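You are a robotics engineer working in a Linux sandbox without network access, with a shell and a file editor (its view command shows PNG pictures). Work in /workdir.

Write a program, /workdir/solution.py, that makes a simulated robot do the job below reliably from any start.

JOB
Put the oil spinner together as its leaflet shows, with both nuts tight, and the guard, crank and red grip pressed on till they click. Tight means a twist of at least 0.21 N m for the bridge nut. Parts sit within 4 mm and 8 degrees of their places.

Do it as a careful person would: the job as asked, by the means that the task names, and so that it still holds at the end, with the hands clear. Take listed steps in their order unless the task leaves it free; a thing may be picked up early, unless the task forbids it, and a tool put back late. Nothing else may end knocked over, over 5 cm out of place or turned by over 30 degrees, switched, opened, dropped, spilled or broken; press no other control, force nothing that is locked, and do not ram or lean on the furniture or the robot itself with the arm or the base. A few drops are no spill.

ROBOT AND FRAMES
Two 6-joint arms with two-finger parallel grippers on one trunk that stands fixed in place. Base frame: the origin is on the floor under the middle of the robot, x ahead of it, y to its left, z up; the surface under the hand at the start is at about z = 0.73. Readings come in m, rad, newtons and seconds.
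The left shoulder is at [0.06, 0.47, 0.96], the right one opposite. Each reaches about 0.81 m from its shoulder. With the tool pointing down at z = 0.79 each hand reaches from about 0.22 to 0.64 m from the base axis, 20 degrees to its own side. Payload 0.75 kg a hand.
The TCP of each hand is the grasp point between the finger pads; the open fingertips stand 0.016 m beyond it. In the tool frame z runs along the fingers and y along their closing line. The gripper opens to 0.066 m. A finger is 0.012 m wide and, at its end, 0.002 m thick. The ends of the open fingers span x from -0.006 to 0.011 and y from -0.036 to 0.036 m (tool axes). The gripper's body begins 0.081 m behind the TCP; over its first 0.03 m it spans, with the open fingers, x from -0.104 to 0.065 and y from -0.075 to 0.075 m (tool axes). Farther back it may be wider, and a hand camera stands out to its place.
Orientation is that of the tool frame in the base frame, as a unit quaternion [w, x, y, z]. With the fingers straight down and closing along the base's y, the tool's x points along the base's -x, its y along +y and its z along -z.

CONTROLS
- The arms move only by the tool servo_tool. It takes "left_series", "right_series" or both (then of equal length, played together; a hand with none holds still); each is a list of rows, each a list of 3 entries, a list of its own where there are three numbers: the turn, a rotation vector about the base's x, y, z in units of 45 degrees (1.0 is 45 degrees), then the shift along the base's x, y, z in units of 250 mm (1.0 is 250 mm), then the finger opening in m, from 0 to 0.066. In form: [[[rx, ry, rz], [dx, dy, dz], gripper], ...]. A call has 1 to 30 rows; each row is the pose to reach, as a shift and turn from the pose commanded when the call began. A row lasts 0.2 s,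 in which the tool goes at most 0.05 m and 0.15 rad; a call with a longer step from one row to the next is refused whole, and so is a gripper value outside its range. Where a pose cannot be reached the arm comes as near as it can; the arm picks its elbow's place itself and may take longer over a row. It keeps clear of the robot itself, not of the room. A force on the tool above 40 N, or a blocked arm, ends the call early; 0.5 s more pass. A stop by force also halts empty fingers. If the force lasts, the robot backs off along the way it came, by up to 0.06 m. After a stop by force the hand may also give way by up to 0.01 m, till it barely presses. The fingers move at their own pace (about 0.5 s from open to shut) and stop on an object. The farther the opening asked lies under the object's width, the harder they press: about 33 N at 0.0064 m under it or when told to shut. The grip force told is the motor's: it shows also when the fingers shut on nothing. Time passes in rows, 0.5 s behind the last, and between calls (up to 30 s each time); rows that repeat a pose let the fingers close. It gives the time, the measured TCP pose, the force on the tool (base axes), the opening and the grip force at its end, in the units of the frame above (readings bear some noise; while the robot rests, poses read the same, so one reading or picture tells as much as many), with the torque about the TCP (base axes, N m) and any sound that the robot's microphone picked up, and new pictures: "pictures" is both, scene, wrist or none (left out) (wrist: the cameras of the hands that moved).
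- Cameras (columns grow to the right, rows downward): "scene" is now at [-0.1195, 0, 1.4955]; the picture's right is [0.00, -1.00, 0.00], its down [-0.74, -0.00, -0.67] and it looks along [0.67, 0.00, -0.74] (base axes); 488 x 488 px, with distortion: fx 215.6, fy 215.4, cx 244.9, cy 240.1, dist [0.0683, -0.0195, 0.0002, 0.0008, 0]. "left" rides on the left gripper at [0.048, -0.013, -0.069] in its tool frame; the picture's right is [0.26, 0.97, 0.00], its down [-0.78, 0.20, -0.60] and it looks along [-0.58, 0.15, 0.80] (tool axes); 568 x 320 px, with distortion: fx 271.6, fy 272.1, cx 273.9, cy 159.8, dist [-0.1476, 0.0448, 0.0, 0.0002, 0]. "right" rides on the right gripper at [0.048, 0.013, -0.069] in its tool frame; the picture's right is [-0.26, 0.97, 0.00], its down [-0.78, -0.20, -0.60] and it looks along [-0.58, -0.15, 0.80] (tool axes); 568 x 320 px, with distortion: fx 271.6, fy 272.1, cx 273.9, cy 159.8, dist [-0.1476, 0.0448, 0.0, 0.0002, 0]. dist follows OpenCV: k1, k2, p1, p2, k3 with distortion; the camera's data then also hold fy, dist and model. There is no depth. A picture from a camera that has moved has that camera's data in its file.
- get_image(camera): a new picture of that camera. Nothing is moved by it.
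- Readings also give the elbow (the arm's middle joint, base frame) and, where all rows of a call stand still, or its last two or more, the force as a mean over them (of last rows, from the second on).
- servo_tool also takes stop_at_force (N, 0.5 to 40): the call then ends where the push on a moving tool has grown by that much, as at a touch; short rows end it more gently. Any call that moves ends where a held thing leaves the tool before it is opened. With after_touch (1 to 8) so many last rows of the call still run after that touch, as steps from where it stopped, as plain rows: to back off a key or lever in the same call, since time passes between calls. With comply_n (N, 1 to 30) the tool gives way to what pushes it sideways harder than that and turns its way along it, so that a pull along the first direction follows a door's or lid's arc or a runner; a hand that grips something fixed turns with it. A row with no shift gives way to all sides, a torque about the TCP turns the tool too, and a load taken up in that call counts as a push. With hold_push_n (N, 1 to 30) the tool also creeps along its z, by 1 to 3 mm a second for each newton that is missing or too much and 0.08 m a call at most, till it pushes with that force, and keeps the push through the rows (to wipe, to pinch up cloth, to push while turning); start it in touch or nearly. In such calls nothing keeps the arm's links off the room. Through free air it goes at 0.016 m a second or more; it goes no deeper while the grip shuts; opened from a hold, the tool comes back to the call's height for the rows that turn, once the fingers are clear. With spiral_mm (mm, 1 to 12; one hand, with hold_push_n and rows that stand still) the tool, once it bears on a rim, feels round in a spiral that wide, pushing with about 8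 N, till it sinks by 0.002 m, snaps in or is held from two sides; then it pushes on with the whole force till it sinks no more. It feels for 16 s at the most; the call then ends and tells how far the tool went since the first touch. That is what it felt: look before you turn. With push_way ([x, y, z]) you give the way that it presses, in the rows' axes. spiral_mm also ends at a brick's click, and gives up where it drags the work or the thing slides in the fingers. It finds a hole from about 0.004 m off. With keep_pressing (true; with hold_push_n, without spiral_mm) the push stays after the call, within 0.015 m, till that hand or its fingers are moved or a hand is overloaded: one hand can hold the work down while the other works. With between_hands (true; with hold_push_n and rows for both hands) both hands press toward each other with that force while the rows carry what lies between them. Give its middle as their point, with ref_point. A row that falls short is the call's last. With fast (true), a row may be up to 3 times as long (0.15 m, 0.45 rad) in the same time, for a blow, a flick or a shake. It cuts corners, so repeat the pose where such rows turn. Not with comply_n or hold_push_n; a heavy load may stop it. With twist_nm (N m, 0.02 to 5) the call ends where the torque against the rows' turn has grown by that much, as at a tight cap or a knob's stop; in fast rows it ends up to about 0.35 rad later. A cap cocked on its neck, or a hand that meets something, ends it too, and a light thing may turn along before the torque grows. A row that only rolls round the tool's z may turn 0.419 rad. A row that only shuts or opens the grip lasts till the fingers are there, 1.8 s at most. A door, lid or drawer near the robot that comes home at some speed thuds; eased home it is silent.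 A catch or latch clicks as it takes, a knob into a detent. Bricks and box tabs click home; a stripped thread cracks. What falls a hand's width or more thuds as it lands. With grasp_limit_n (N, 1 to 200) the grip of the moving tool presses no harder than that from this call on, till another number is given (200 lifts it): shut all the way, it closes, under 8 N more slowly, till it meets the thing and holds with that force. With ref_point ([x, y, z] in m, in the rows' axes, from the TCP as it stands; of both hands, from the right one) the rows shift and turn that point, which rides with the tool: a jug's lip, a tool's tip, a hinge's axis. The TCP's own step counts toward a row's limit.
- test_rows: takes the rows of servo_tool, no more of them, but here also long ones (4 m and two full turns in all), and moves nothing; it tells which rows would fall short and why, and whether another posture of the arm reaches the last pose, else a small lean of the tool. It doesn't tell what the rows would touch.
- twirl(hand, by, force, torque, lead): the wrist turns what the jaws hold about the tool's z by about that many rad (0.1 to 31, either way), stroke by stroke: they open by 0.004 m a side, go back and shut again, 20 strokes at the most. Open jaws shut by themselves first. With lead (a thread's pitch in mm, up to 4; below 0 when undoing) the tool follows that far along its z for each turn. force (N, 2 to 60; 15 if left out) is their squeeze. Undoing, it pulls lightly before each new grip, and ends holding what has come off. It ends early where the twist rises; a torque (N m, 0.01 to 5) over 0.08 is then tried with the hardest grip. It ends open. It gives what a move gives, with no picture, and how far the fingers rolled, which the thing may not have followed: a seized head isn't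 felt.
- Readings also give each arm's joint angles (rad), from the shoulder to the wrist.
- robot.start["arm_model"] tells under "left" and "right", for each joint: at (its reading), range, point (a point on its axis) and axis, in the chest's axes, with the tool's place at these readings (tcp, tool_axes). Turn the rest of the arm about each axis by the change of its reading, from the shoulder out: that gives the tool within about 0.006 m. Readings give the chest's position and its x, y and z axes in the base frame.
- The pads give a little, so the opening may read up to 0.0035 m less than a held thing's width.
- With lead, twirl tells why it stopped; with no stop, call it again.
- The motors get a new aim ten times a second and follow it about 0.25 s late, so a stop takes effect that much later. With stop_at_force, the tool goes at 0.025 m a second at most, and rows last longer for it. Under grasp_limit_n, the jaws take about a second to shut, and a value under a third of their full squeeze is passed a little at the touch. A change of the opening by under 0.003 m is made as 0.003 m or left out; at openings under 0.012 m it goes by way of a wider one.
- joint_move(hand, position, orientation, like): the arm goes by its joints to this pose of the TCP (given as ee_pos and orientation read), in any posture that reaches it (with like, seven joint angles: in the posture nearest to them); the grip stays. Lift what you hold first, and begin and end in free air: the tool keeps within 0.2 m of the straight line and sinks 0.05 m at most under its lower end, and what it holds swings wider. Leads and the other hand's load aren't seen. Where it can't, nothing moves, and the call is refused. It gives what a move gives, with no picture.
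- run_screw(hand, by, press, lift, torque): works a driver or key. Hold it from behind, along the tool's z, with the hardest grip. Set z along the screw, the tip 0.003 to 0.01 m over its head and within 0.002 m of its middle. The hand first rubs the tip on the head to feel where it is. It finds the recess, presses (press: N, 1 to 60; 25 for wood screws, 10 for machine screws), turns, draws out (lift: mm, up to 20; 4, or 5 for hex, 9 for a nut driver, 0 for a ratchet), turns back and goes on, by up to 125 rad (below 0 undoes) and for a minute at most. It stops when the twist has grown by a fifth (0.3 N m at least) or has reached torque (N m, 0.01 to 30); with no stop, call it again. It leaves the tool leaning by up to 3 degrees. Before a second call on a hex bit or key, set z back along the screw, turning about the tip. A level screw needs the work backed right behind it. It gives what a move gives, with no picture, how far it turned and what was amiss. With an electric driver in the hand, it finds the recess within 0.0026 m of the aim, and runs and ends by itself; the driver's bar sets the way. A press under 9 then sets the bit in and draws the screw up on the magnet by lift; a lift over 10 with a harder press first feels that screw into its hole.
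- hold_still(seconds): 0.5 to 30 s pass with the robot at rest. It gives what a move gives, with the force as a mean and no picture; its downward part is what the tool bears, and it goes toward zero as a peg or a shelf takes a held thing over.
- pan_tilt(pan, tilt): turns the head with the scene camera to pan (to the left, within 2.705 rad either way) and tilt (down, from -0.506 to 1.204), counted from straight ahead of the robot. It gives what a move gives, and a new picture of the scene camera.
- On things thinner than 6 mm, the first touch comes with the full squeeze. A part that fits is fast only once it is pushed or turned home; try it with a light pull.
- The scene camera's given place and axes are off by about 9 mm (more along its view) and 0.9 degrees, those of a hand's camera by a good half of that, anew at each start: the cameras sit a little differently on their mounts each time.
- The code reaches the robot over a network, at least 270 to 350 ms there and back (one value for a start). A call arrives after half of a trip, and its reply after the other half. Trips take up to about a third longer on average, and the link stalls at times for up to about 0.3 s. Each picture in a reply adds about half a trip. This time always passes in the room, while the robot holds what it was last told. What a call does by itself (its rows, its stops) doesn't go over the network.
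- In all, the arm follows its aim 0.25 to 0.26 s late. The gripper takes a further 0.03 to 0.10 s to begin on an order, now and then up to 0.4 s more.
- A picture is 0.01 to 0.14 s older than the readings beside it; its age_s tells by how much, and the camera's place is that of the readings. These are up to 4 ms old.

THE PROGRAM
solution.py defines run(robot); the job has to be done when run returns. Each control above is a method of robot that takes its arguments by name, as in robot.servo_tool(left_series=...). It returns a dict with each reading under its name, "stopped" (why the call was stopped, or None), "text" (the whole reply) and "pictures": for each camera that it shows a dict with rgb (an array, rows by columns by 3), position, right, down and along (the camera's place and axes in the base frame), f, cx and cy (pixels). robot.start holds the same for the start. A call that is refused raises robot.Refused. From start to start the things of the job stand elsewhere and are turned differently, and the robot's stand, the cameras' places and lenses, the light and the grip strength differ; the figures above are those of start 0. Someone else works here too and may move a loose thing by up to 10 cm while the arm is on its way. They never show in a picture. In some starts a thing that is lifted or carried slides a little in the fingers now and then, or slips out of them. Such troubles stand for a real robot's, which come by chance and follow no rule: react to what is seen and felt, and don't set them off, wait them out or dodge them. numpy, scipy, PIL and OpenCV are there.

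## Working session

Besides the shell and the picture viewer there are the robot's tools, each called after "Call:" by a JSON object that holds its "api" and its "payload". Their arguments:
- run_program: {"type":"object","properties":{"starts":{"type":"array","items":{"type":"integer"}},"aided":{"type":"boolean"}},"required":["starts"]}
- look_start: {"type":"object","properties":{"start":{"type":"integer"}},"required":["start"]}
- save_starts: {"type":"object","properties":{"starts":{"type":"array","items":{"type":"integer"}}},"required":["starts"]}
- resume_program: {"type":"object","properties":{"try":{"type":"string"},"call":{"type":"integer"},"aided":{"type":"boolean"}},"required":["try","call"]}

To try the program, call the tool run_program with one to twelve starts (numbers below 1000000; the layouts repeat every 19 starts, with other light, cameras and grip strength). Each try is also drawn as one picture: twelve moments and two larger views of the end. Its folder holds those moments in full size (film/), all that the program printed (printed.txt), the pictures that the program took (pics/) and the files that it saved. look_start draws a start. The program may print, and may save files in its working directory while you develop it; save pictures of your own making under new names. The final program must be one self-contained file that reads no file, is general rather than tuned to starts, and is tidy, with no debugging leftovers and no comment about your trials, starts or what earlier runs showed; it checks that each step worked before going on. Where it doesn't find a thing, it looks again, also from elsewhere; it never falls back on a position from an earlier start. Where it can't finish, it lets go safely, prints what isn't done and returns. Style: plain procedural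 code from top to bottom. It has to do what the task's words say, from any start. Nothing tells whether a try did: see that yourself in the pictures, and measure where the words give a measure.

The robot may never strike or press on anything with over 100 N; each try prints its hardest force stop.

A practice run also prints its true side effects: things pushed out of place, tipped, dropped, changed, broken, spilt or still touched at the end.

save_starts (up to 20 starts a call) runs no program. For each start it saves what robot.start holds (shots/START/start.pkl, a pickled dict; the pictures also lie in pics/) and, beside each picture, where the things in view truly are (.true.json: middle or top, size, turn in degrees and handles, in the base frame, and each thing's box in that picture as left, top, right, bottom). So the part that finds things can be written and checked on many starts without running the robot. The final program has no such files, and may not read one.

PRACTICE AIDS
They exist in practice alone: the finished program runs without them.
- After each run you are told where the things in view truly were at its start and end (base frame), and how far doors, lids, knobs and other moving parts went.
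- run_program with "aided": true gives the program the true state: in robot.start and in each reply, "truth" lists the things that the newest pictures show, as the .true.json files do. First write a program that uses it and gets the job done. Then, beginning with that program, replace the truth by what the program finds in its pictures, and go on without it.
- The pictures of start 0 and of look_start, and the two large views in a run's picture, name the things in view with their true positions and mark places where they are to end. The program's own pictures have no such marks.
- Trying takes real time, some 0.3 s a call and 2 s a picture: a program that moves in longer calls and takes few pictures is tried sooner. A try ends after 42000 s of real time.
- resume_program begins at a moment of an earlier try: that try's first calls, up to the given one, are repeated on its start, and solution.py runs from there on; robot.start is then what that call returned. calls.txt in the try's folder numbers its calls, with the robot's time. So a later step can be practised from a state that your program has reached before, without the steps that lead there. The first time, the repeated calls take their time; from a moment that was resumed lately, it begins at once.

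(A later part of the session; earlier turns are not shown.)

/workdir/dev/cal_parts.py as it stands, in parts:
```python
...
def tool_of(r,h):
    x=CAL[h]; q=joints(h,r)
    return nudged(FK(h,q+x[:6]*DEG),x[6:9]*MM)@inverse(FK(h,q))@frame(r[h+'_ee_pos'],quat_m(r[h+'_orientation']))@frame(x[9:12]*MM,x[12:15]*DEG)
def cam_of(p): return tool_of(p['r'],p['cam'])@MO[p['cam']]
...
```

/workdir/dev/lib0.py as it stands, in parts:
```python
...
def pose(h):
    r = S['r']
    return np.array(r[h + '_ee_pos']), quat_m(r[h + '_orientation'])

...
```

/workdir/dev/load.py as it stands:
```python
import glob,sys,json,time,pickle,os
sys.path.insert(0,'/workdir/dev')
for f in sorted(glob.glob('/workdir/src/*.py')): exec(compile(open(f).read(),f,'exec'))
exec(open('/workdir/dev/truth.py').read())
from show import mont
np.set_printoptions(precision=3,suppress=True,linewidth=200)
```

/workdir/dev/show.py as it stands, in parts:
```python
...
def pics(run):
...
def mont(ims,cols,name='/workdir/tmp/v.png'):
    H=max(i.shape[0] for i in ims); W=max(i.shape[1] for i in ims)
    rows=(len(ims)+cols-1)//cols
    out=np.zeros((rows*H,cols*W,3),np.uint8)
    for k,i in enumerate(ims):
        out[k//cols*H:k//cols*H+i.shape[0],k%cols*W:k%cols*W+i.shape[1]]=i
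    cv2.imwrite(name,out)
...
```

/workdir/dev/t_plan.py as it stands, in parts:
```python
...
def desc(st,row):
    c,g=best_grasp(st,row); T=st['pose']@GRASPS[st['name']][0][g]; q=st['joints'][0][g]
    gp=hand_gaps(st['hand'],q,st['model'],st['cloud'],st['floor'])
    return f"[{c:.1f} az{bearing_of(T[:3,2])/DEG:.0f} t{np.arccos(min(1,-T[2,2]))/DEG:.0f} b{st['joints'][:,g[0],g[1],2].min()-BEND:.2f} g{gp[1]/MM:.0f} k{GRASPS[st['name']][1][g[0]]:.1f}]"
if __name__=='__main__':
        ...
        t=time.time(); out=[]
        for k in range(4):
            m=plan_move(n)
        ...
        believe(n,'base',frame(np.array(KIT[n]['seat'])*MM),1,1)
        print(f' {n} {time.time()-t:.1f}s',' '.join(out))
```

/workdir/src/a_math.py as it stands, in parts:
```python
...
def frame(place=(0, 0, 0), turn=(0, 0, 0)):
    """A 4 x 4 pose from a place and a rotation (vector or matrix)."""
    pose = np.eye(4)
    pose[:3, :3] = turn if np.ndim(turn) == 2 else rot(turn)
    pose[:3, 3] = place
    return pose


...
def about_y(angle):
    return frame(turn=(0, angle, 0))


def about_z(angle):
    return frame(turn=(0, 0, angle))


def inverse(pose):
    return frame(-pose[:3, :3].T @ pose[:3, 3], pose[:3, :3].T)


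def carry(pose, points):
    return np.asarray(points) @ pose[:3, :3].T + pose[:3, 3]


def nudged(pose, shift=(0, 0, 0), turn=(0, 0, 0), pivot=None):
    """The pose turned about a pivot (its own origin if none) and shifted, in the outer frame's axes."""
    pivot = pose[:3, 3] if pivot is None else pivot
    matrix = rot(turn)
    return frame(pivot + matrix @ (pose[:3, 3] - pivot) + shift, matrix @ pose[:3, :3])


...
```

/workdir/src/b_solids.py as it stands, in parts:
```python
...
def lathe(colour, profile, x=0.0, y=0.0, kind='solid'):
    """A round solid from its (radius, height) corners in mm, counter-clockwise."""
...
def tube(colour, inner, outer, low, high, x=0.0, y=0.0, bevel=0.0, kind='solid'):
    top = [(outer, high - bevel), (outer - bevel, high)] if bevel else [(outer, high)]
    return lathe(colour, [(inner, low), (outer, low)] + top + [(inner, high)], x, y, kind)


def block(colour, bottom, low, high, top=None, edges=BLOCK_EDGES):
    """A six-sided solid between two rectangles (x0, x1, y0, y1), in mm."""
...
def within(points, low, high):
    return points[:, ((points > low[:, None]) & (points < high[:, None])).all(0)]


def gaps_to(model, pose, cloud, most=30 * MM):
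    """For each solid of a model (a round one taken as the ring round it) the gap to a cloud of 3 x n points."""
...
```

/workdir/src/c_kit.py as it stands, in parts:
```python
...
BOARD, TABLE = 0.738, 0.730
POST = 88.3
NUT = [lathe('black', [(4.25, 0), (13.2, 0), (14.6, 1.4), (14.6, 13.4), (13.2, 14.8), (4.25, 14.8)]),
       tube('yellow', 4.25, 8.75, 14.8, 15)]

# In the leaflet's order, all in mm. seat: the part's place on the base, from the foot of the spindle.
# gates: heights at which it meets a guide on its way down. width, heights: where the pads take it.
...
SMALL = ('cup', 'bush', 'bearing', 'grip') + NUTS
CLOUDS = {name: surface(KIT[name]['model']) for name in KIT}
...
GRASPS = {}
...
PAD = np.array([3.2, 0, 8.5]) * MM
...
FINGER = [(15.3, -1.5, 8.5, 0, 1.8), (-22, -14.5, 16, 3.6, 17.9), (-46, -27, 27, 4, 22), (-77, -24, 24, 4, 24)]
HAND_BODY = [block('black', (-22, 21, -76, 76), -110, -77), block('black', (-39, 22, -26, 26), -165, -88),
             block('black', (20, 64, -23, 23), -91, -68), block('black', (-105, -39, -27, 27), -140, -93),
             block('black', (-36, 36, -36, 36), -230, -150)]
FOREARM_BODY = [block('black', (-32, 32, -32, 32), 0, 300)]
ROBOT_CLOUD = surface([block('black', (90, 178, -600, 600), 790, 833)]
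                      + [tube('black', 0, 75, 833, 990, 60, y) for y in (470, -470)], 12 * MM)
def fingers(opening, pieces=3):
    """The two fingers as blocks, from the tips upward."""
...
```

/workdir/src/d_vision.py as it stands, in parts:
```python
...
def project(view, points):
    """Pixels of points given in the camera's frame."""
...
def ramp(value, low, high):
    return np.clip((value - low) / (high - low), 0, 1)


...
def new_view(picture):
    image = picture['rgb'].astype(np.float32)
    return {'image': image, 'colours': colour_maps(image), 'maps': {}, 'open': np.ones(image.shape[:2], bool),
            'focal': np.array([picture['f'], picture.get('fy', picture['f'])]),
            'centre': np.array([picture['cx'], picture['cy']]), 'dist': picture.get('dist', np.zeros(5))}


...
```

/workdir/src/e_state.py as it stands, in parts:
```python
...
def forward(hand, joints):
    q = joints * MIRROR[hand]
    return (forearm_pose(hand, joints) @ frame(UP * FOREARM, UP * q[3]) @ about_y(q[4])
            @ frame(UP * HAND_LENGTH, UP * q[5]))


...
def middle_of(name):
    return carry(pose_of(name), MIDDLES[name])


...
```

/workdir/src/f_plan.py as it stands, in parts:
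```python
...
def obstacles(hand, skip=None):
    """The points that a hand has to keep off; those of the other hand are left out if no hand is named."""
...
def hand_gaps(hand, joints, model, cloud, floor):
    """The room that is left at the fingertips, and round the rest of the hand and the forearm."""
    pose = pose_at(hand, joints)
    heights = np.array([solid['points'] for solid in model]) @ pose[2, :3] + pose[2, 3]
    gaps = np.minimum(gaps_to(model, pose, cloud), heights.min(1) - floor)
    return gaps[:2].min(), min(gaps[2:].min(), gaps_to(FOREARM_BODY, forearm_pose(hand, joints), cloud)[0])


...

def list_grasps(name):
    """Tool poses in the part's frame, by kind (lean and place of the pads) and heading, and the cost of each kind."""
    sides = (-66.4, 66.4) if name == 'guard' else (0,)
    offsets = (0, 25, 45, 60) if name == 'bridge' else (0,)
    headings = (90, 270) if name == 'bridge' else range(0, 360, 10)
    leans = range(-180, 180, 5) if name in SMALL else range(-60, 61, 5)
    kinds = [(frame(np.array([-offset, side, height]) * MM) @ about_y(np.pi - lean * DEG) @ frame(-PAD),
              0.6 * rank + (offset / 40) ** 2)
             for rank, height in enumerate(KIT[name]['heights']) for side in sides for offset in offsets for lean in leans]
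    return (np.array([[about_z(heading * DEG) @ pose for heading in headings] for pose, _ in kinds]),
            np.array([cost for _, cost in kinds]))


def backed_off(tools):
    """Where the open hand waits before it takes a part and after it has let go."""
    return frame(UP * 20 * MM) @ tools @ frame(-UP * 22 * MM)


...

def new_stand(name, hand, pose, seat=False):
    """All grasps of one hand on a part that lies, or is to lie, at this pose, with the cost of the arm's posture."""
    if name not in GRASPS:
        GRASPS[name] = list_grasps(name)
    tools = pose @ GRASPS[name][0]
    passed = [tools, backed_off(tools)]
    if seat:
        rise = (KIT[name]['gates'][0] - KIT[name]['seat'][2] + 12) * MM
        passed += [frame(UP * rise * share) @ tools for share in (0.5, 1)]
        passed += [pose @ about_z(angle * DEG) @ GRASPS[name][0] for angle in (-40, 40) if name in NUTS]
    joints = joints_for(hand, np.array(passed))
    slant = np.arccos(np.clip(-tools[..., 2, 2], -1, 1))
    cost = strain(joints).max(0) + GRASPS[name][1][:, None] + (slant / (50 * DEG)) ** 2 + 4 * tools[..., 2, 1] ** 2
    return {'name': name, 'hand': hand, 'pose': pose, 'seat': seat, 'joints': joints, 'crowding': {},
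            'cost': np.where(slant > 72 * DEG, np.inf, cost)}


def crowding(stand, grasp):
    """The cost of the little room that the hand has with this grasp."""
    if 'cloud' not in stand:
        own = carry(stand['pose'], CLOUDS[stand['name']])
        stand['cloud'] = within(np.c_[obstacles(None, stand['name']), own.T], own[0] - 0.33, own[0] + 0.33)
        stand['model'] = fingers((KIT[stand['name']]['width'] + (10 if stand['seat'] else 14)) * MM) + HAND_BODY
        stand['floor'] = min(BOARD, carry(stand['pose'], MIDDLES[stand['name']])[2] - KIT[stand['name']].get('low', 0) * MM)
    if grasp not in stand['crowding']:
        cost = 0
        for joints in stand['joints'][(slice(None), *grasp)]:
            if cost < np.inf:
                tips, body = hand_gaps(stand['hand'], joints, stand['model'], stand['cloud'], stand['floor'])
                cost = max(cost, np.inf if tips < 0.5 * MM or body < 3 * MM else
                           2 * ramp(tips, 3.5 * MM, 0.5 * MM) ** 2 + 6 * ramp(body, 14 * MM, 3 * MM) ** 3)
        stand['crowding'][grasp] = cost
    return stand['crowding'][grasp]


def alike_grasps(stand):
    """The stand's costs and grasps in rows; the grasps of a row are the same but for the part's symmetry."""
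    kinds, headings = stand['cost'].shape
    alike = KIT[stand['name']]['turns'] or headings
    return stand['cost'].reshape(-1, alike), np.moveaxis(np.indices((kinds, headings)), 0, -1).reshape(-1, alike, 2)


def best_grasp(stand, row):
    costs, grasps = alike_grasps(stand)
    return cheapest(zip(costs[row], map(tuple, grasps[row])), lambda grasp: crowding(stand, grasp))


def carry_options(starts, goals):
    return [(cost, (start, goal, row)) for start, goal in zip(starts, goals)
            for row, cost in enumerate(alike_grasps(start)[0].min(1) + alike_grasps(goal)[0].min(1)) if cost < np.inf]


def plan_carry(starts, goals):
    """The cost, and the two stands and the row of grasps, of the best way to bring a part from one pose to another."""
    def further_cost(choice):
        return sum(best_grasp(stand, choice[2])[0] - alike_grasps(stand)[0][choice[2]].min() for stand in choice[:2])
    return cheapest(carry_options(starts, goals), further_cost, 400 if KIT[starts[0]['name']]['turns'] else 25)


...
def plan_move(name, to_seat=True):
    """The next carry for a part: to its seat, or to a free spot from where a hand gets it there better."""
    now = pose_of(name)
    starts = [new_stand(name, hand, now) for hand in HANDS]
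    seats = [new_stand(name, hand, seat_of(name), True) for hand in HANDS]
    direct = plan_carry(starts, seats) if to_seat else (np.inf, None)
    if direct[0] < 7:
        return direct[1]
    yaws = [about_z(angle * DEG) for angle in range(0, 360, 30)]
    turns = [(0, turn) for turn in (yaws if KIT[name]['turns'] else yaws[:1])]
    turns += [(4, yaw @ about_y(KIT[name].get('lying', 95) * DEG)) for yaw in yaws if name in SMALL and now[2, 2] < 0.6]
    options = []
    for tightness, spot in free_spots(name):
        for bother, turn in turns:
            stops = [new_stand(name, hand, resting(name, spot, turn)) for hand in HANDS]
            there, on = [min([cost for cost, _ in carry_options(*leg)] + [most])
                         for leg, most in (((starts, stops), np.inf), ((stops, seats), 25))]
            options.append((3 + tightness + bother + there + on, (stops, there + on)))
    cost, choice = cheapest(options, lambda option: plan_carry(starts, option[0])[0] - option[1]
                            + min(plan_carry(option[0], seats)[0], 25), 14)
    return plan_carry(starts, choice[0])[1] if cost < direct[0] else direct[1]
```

```bash
cd /workdir && python - <<'EOF'
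import re
s=open('/workdir/src/c_kit.py').read()
a=s.index("# In the leaflet's order"); b=s.index("PARTS =")
s=s[:a]+'''NUT_HOLDS = [(0, 0, 11, 29, 0), (0, 0, 13, 29, 0.6), (0, 0, 15, 29, 1.5)]

# In the leaflet's order, all in mm. seat: the part's place on the base, from the foot of the spindle.
# gates: heights at which it meets a guide on its way down. turns: in how many ways it looks the same
# when turned about its axis (0: in any). holds: where the pads can take it (back, aside, up),
# its width there and how much worse that is than the best hold.
KIT = {
    'base': {'turns': 1, 'model': [
        block('green', (-123.4, 74.5, -104.5, 104.5), 3.5, 10.4), tube('green', 0, 44.7, 11, 44, bevel=1.4),
        tube('grey', 0, 4.85, 44, 112.7, bevel=2), tube('black', 18, 21.5, 11, 16, -95.5),
        *[tube('grey', 0, 6.9, 11, 151.6, 0, y) for y in (POST, -POST)],
        *[tube('grey', 0, 3.7, 151.6, 178, 0, y, bevel=1.5) for y in (POST, -POST)],
        *[tube('grey', 0, 2.5, 11, 58.5, -73.4, y, bevel=1.2) for y in (10.7, -10.7)]]},
    'cup': {'seat': (-95.5, 0, 12), 'gates': (50, 16), 'turns': 0, 'holds': [(0, 0, 20, 35, 0)], 'model': [
        lathe('yellow', [(0, 0), (15.9, 0), (17.6, 27), (14.5, 27), (14.5, 3), (0, 3)])]},
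    'pan': {'seat': (0, 0, 44), 'gates': (113, 59), 'turns': 1,
            'holds': [(0, 0, 14, 21.6, 0), (0, 66.2, 16, 3, 3), (0, -66.2, 16, 3, 3)], 'model': [
        lathe('grey', [(10.8, 0), (67.7, 0), (67.7, 28), (64.8, 28), (64.8, 3), (10.8, 3)]),
        tube('grey', 5.4, 10.8, 0, 14.3), block('grey', (-93.8, -67, -6.8, 6.8), 0, 9.2)]},
    'bush': {'seat': (0, 0, 58.3), 'gates': (113,), 'turns': 0, 'holds': [(0, 0, 11, 26, 0), (0, 0, 13, 26, 0.6)],
             'model': [tube('white', 5.45, 13, 0.3, 13.9)]},
    'basket': {'seat': (0, 0, 72.3), 'gates': (113,), 'turns': 0,
               'holds': [(0, 0, 75, 11.8, 0), (0, 0, 90, 11.8, 0.6)], 'model': [
        lathe('grey', [(0, 0), (53.3, 0), (54, 48.6), (51.6, 48.6), (51.6, 3), (0, 3)]),
        tube('grey', 0, 10, 3, 46), tube('grey', 0, 5.9, 46, 118, bevel=1.5)]},
    'guard': {'seat': (0, 0, 64.6), 'gates': (121, 72), 'turns': 0,
              'holds': [(0, side, up, 2.1, 0.3 * (up - 57)) for side in (66.4, -66.4) for up in (57, 60)], 'model': [
        lathe('orange', [(69, 0), (72.7, 0), (72.7, 11.6), (65.3, 11.6), (65.3, 7.4), (69, 7.4)]),
        tube('grey', 65.3, 67.4, 11.6, 66, kind='clear')]},
    'lid': {'seat': (0, 0, 124.1), 'gates': (190,), 'turns': 0, 'holds': [(0, 0, 21, 33.8, 0)], 'model': [
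        lathe('orange', [(16.9, 0), (63, 0), (63, 6.5), (67.6, 6.5), (67.6, 9.7), (16.9, 9.7)]),
        tube('orange', 7.4, 16.9, 0, 24)]},
    'bridge': {'seat': (0, 0, 151.6), 'gates': (190, 178), 'turns': 2,
               'holds': [(back, 0, up, 33.8, (back / 40) ** 2 + 0.4 * (up - 11))
                         for back in (0, 25, 45, 60) for up in (11, 13, 15)], 'model': [
        block('green', (-16.9, 16.9, -103.5, 103.5), 0.3, 11.7),
        *[tube('green', r, r + 3, 0, 12, 0, y, kind='hole') for r, y in ((10.5, 0), (4.8, POST), (4.8, -POST))]]},
    'right nut': {'seat': (0, -POST, 163.6), 'gates': (178,), 'turns': 0, 'holds': NUT_HOLDS, 'model': NUT},
    'left nut': {'seat': (0, POST, 163.6), 'gates': (178,), 'turns': 0, 'holds': NUT_HOLDS, 'model': NUT},
    'bearing': {'seat': (0, 0, 150.8), 'gates': (190,), 'turns': 0, 'lying': 100,
                'holds': [(0, 0, 17, 30, 0), (0, 0, 13, 30, 1), (0, 0, 10.5, 30, 1.5)], 'model': [
        lathe('yellow', [(6.55, 0), (8.6, 0), (9.7, 1.5), (9.7, 12.8), (15, 12.8), (15, 20.8), (6.55, 20.8)])]},
    'crank': {'seat': (0, 0, 174), 'gates': (190,), 'turns': 1,
              'holds': [(0, 0, 13, 27.6, 0), (0, 0, 21, 27.6, 1.5)], 'model': [
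        tube('black', 0, 13.8, 0, 19.5, bevel=1), block('black', (9, 59.3, -9.8, 9.8), 1.5, 11),
        tube('grey', 0, 3.9, 11, 28, 48.7, bevel=1.2)]},
    'grip': {'seat': (48.7, 0, 186), 'gates': (202,), 'turns': 0, 'lying': 85, 'holds': [(0, 0, 26, 24.2, 0)], 'model': [
        lathe('red', [(0, 0), (9, 0), (10, 1.2), (10.01, 17.3), (12.15, 24.4), (11.95, 30), (8.6, 33), (0, 33)])]},
}
'''+s[b:]
s=s.replace("15)]\n\nNUT_HOLDS","15)]\nNUT_HOLDS").replace("(-22, 21, -76, 76), -110, -77)","(-22, 21, -75, 75), -110, -79)").replace("(90, 178, -600, 600), 790, 833","(90, 174, -600, 600), 790, 834").replace("(20, 64, -23, 23)","(20, 65, -23, 23)")
open('/workdir/src/c_kit.py','w').write(s)

s=open('/workdir/src/f_plan.py').read()
a=s.index("def list_grasps"); b=s.index("def backed_off")
s=s[:a]+'''def list_grasps(name):
    """Tool poses in the part's frame, by kind (hold and lean) and heading, with each kind's cost and width."""
    headings = (90, 270) if name == 'bridge' else range(0, 360, 10)
    leans = range(-180, 180, 5) if name in SMALL else range(-60, 61, 5)
    poses, costs, widths = zip(*[(frame(np.array([-back, aside, up]) * MM) @ about_y(np.pi - lean * DEG) @ frame(-PAD),
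                                  cost, width) for back, aside, up, width, cost in KIT[name]['holds'] for lean in leans])
    return {'tools': np.array([about_z(heading * DEG) for heading in headings]) @ np.array(poses)[:, None],
            'costs': np.array(costs), 'widths': np.array(widths) * MM}


'''+s[b:]
s=s.replace("GRASPS[name][0]","GRASPS[name]['tools']").replace("GRASPS[name][1][:, None]","GRASPS[name]['costs'][:, None] + bother")
s=s.replace("def new_stand(name, hand, pose, seat=False):","def new_stand(name, hand, pose, seat=False, bother=0):")
a=s.index("def crowding"); b=s.index("def alike_grasps")
s=s[:a]+'''def floor_under(name, pose):
    """How low the fingers may go beside a part: to the table only if it lies flat there, clear of the board."""
    leaning = 0.2 < abs(pose[2, 2]) < 0.99 or name not in SMALL
    return BOARD if leaning else np.clip(carry(pose, CLOUDS[name])[:, 2].min(), TABLE, BOARD)


def opening_for(stand, grasp):
    width = GRASPS[stand['name']]['widths'][grasp[0]]
    return width + (14 if not stand['seat'] else 10 if width > 6 * MM else 6) * MM


def crowding(stand, grasp):
    """The cost of the little room that the hand has with this grasp."""
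    hand = stand['hand']
    if 'cloud' not in stand:
        own = carry(stand['pose'], CLOUDS[stand['name']])
        stand['cloud'] = within(np.c_[obstacles(None, stand['name']), own.T], own[0] - 0.33, own[0] + 0.33)
        stand['floor'] = floor_under(stand['name'], stand['pose'])
    if grasp not in stand['crowding']:
        cost, model = 0, fingers(opening_for(stand, grasp)) + HAND_BODY
        for joints in stand['joints'][(slice(None), *grasp)]:
            if cost < np.inf:
                tips, body = hand_gaps(hand, joints, model, stand['cloud'], stand['floor'])
                cost = max(cost, np.inf if tips < 0.5 * MM or body < 3 * MM else
                           2 * ramp(tips, 3.5 * MM, 0.5 * MM) ** 2 + 6 * ramp(body, 14 * MM, 3 * MM) ** 3)
        stand['crowding'][grasp] = cost
    return stand['crowding'][grasp]


'''+s[b:]
s=s.replace("""    return gaps[:2].min(), min(gaps[2:].min(),""","""    if pose[0, 3] < 0.35:  # the robot guards its own body by its readings, not by where the hand truly is
        gaps = np.minimum(gaps, gaps_to(model, forward(hand, joints), ROBOT_CLOUD.T))
    return gaps[:2].min(), min(gaps[2:].min(),""")
s=s.replace("""for start, goal in zip(starts, goals)
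""","""for start in starts for goal in goals if start['hand'] == goal['hand']
""")
s=s.replace("""    yaws = [about_z""","""    if name == 'bridge':  # close to the robot's edge, the hand has room only when it slants away from it
        starts += [new_stand(name, hand, nudged(now, turn=now[:3, 1] * slant * DEG, pivot=middle_of(name)),
                             bother=abs(slant) / 6) for hand in HANDS for slant in (-12, -8, -4, 4, 8, 12)]
    yaws = [about_z""")
s=s.replace("""    return plan_carry(starts, choice[0])[1] if cost < direct[0] else direct[1]""","""    return plan_carry(starts, choice[0])[1] if cost < direct[0] else direct[1]""")
open('/workdir/src/f_plan.py','w').write(s)
s=open('/workdir/dev/t_plan.py').read()
s=s.replace("GRASPS[st['name']][0][g]","GRASPS[st['name']]['tools'][g]").replace("GRASPS[st['name']][1][g[0]]","GRASPS[st['name']]['costs'][g[0]]").replace("st['model']","fingers(opening_for(st,g))+HAND_BODY").replace("range(4)","range(3)")
s=s.replace("        print(f' {n} {time","        if len(out)>1 or 'NONE' in out or best_grasp(a,row)[0]+best_grasp(b,row)[0]>4 or n=='guard': print(f' {n} {time")
open('/workdir/dev/t_plan.py','w').write(s)
EOF
export OMP_NUM_THREADS=1; python dev/t_plan.py 0 2 3 5 12 13 15 18
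```

```text
layout 0 [0.433 0.02 ] []
 guard 0.0s L[0.0 az-39 t5 b1.63 g23 k0.0][0.1 az-90 t5 b0.78 g19 k0.0]
 bridge 2.7s L[5.6 az-90 t5 b1.48 g5 k2.0][3.0 az-90 t5 b0.45 g25 k2.0]
 left nut 1.9s R[0.0 az-140 t10 b2.12 g18 k0.0][0.1 az-140 t10 b0.92 g16 k0.0] via [0.24 0.  ] 1.0 L[0.2 az-160 t0 b1.17 g16 k0.0][0.0 az-40 t0 b0.77 g28 k0.0]
layout 2 [0.583 0.02 ] []
 guard 0.3s L[0.4 az-11 t30 b1.12 g14 k0.0][1.4 az-70 t30 b0.48 g13 k0.0]
 bridge 0.1s L[3.3 az-90 t50 b1.62 g13 k1.3][3.8 az-90 t50 b0.42 g13 k1.3]
 left nut 0.6s R[0.5 az161 t30 b1.06 g21 k0.0][1.7 az50 t30 b0.75 g27 k0.0] via [0.39 0.11] 1.0 L[1.1 az10 t35 b1.52 g27 k0.0][0.7 az-30 t35 b0.66 g26 k0.0]
 bearing 0.5s L[0.9 az-97 t45 b1.29 g12 k0.0][3.6 az-70 t45 b0.56 g10 k0.0]
 crank 0.9s R[0.1 az-39 t0 b1.27 g26 k0.0][0.0 az70 t0 b1.34 g26 k0.0] via [ 0.48  -0.257] 1.0 R[1.5 az-60 t50 b1.23 g15 k0.0][1.3 az30 t50 b0.59 g23 k0.0]
 grip 0.1s R[2.4 az112 t18 b0.67 g25 k0.0][2.8 az20 t70 b0.56 g14 k0.0]
layout 3 [0.433 0.12 ] []
 guard 0.0s L[0.0 az-30 t0 b1.62 g17 k0.0][0.1 az-50 t0 b0.93 g19 k0.0]
 bridge 1.4s L[3.8 az-90 t0 b1.71 g6 k1.6][1.7 az-90 t0 b0.84 g21 k1.6]
 left nut 0.4s R[0.0 az-128 t5 b1.91 g29 k0.0][0.0 az-120 t5 b1.31 g29 k0.0] via [ 0.28 -0.07] 1.0 L[0.1 az-70 t15 b1.00 g21 k0.0][0.2 az-40 t15 b1.47 g28 k0.0]
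layout 5 [ 0.433 -0.03 ] []
 guard 0.1s L[0.1 az-40 t15 b1.60 g15 k0.0][0.3 az-100 t15 b0.72 g20 k0.0]
 bridge 2.6s R[4.1 az90 t0 b1.44 g6 k2.0][3.7 az90 t0 b0.36 g23 k2.0]
layout 12 [0.583 0.02 ] []
 guard 0.3s L[0.4 az-10 t30 b1.19 g14 k0.0][1.4 az-70 t30 b0.48 g13 k0.0]
 bridge 0.1s L[3.3 az-94 t50 b1.65 g13 k1.3][3.8 az-90 t50 b0.42 g13 k1.3]
 left nut 0.5s R[0.0 az20 t0 b1.43 g23 k0.0][0.0 az50 t0 b1.15 g29 k0.0] via [ 0.38 -0.08] 1.0 L[0.8 az-70 t30 b0.96 g27 k0.0][1.0 az-30 t30 b0.54 g26 k0.0]
 bearing 0.8s L[2.3 az-10 t8 b1.97 g24 k0.0][4.5 az-80 t55 b0.60 g6 k0.0]
 crank 0.1s R[2.4 az30 t45 b2.10 g8 k0.0][2.3 az30 t45 b0.48 g23 k0.0]
layout 13 [0.583 0.02 ] []
 guard 0.3s L[0.4 az-10 t30 b1.19 g14 k0.0][1.4 az-70 t30 b0.48 g13 k0.0]
 bridge 0.1s L[3.3 az-90 t50 b1.62 g13 k1.3][3.8 az-90 t50 b0.42 g13 k1.3]
 left nut 0.5s R[0.6 az-157 t35 b1.20 g18 k0.0][2.3 az70 t35 b0.68 g26 k0.0] via [0.4  0.13] 1.0 L[1.2 az-110 t35 b1.49 g27 k0.0][0.7 az-30 t35 b0.66 g26 k0.0]
 bearing 6.5s NONE
 grip 1.2s R[0.8 az-49 t20 b0.73 g26 k0.0][0.4 az90 t20 b1.43 g26 k0.0] via [ 0.5   -0.306] 0.1 R[0.3 az-90 t25 b1.03 g25 k0.0][2.4 az40 t60 b0.49 g18 k0.0]
layout 15 [ 0.533 -0.03 ] []
 pan 0.4s L[1.4 az-100 t40 b1.82 g10 k0.0][3.1 az-10 t40 b0.41 g11 k0.0]
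 guard 0.3s L[0.5 az-10 t30 b1.24 g14 k0.0][1.2 az-80 t30 b0.50 g13 k0.0]
 left nut 0.6s R[0.5 az103 t15 b1.96 g29 k0.0][0.6 az60 t15 b0.73 g29 k0.0] via [0.34 0.08] 1.0 L[0.7 az-100 t25 b1.58 g28 k0.0][0.8 az-40 t25 b0.54 g27 k0.0]
 bearing 6.7s NONE
layout 18 [ 0.582 -0.03 ] []
 pan 2.9s L[5.3 az-160 t35 b1.23 g8 k3.0][7.8 az-70 t35 b0.36 g7 k3.0]
 bush 0.3s L[1.9 az-73 t50 b1.34 g13 k0.0][2.7 az-20 t50 b0.53 g12 k0.0]
 guard 1.0s L[2.0 az0 t40 b1.03 g8 k0.0][3.6 az-70 t40 b0.45 g7 k0.0]
 bridge 0.1s R[2.4 az90 t50 b1.59 g13 k0.4][3.4 az90 t50 b0.36 g13 k0.4]
 left nut 0.6s R[0.8 az-42 t25 b1.85 g28 k0.0][0.8 az60 t25 b0.81 g28 k0.0] via [0.39 0.08] 1.0 L[1.5 az-120 t45 b1.28 g21 k0.0][1.1 az-40 t45 b0.65 g25 k0.0]
 bearing 5.8s NONE
 grip 0.9s R[0.6 az-38 t20 b0.80 g26 k0.0][0.4 az90 t20 b1.64 g26 k0.0] via [ 0.41  -0.206] 0.1 R[0.5 az-90 t30 b0.96 g25 k0.0][1.4 az50 t55 b0.64 g24 k0.0]
```

```bash
cd /workdir && cat > dev/cal_hand.py <<'EOF'
exec(open('dev/cal_parts.py').read().split("if __name__")[0])
P5=pics(5)
FINGER = [(15.3, -1.5, 8.5, 0, 1.8), (-22, -14.5, 16, 3.6, 17.9), (-58, -26, 24, 4, 25), (-79, -22, 20, 4, 25)]
ims=[]
for i in (19,23,22):
    p=P5[i]; v=new_view(p['p']); T=inverse(cam_of(p))@tool_of(p['r'],'left'); o=p['r']['left_opening']*500
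    im=cv2.resize((255*(v['image'][...,::-1]/255)**.6).astype(np.uint8),None,fx=3,fy=3,interpolation=cv2.INTER_CUBIC)
    for lo,hi in zip(FINGER[1:],FINGER):
      for sd in (1,-1):
        s=block('black',(lo[1],lo[2],sd*(o+lo[3]),sd*(o+lo[4])),lo[0],hi[0],(hi[1],hi[2],sd*(o+hi[3]),sd*(o+hi[4])))
        for a,c,_,_ in BLOCK_EDGES:
            q=project(v,carry(T,np.linspace(s['points'][a],s['points'][c],6)))*3+1
            cv2.polylines(im,[q.astype(np.int32)],False,(0,255,255) if sd>0 else (255,0,255),1)
    ims.append(im[::-1,::-1][250:780,650:1150].copy())
mont(ims,3)
EOF
python dev/cal_hand.py
```

```text
(no output)
```

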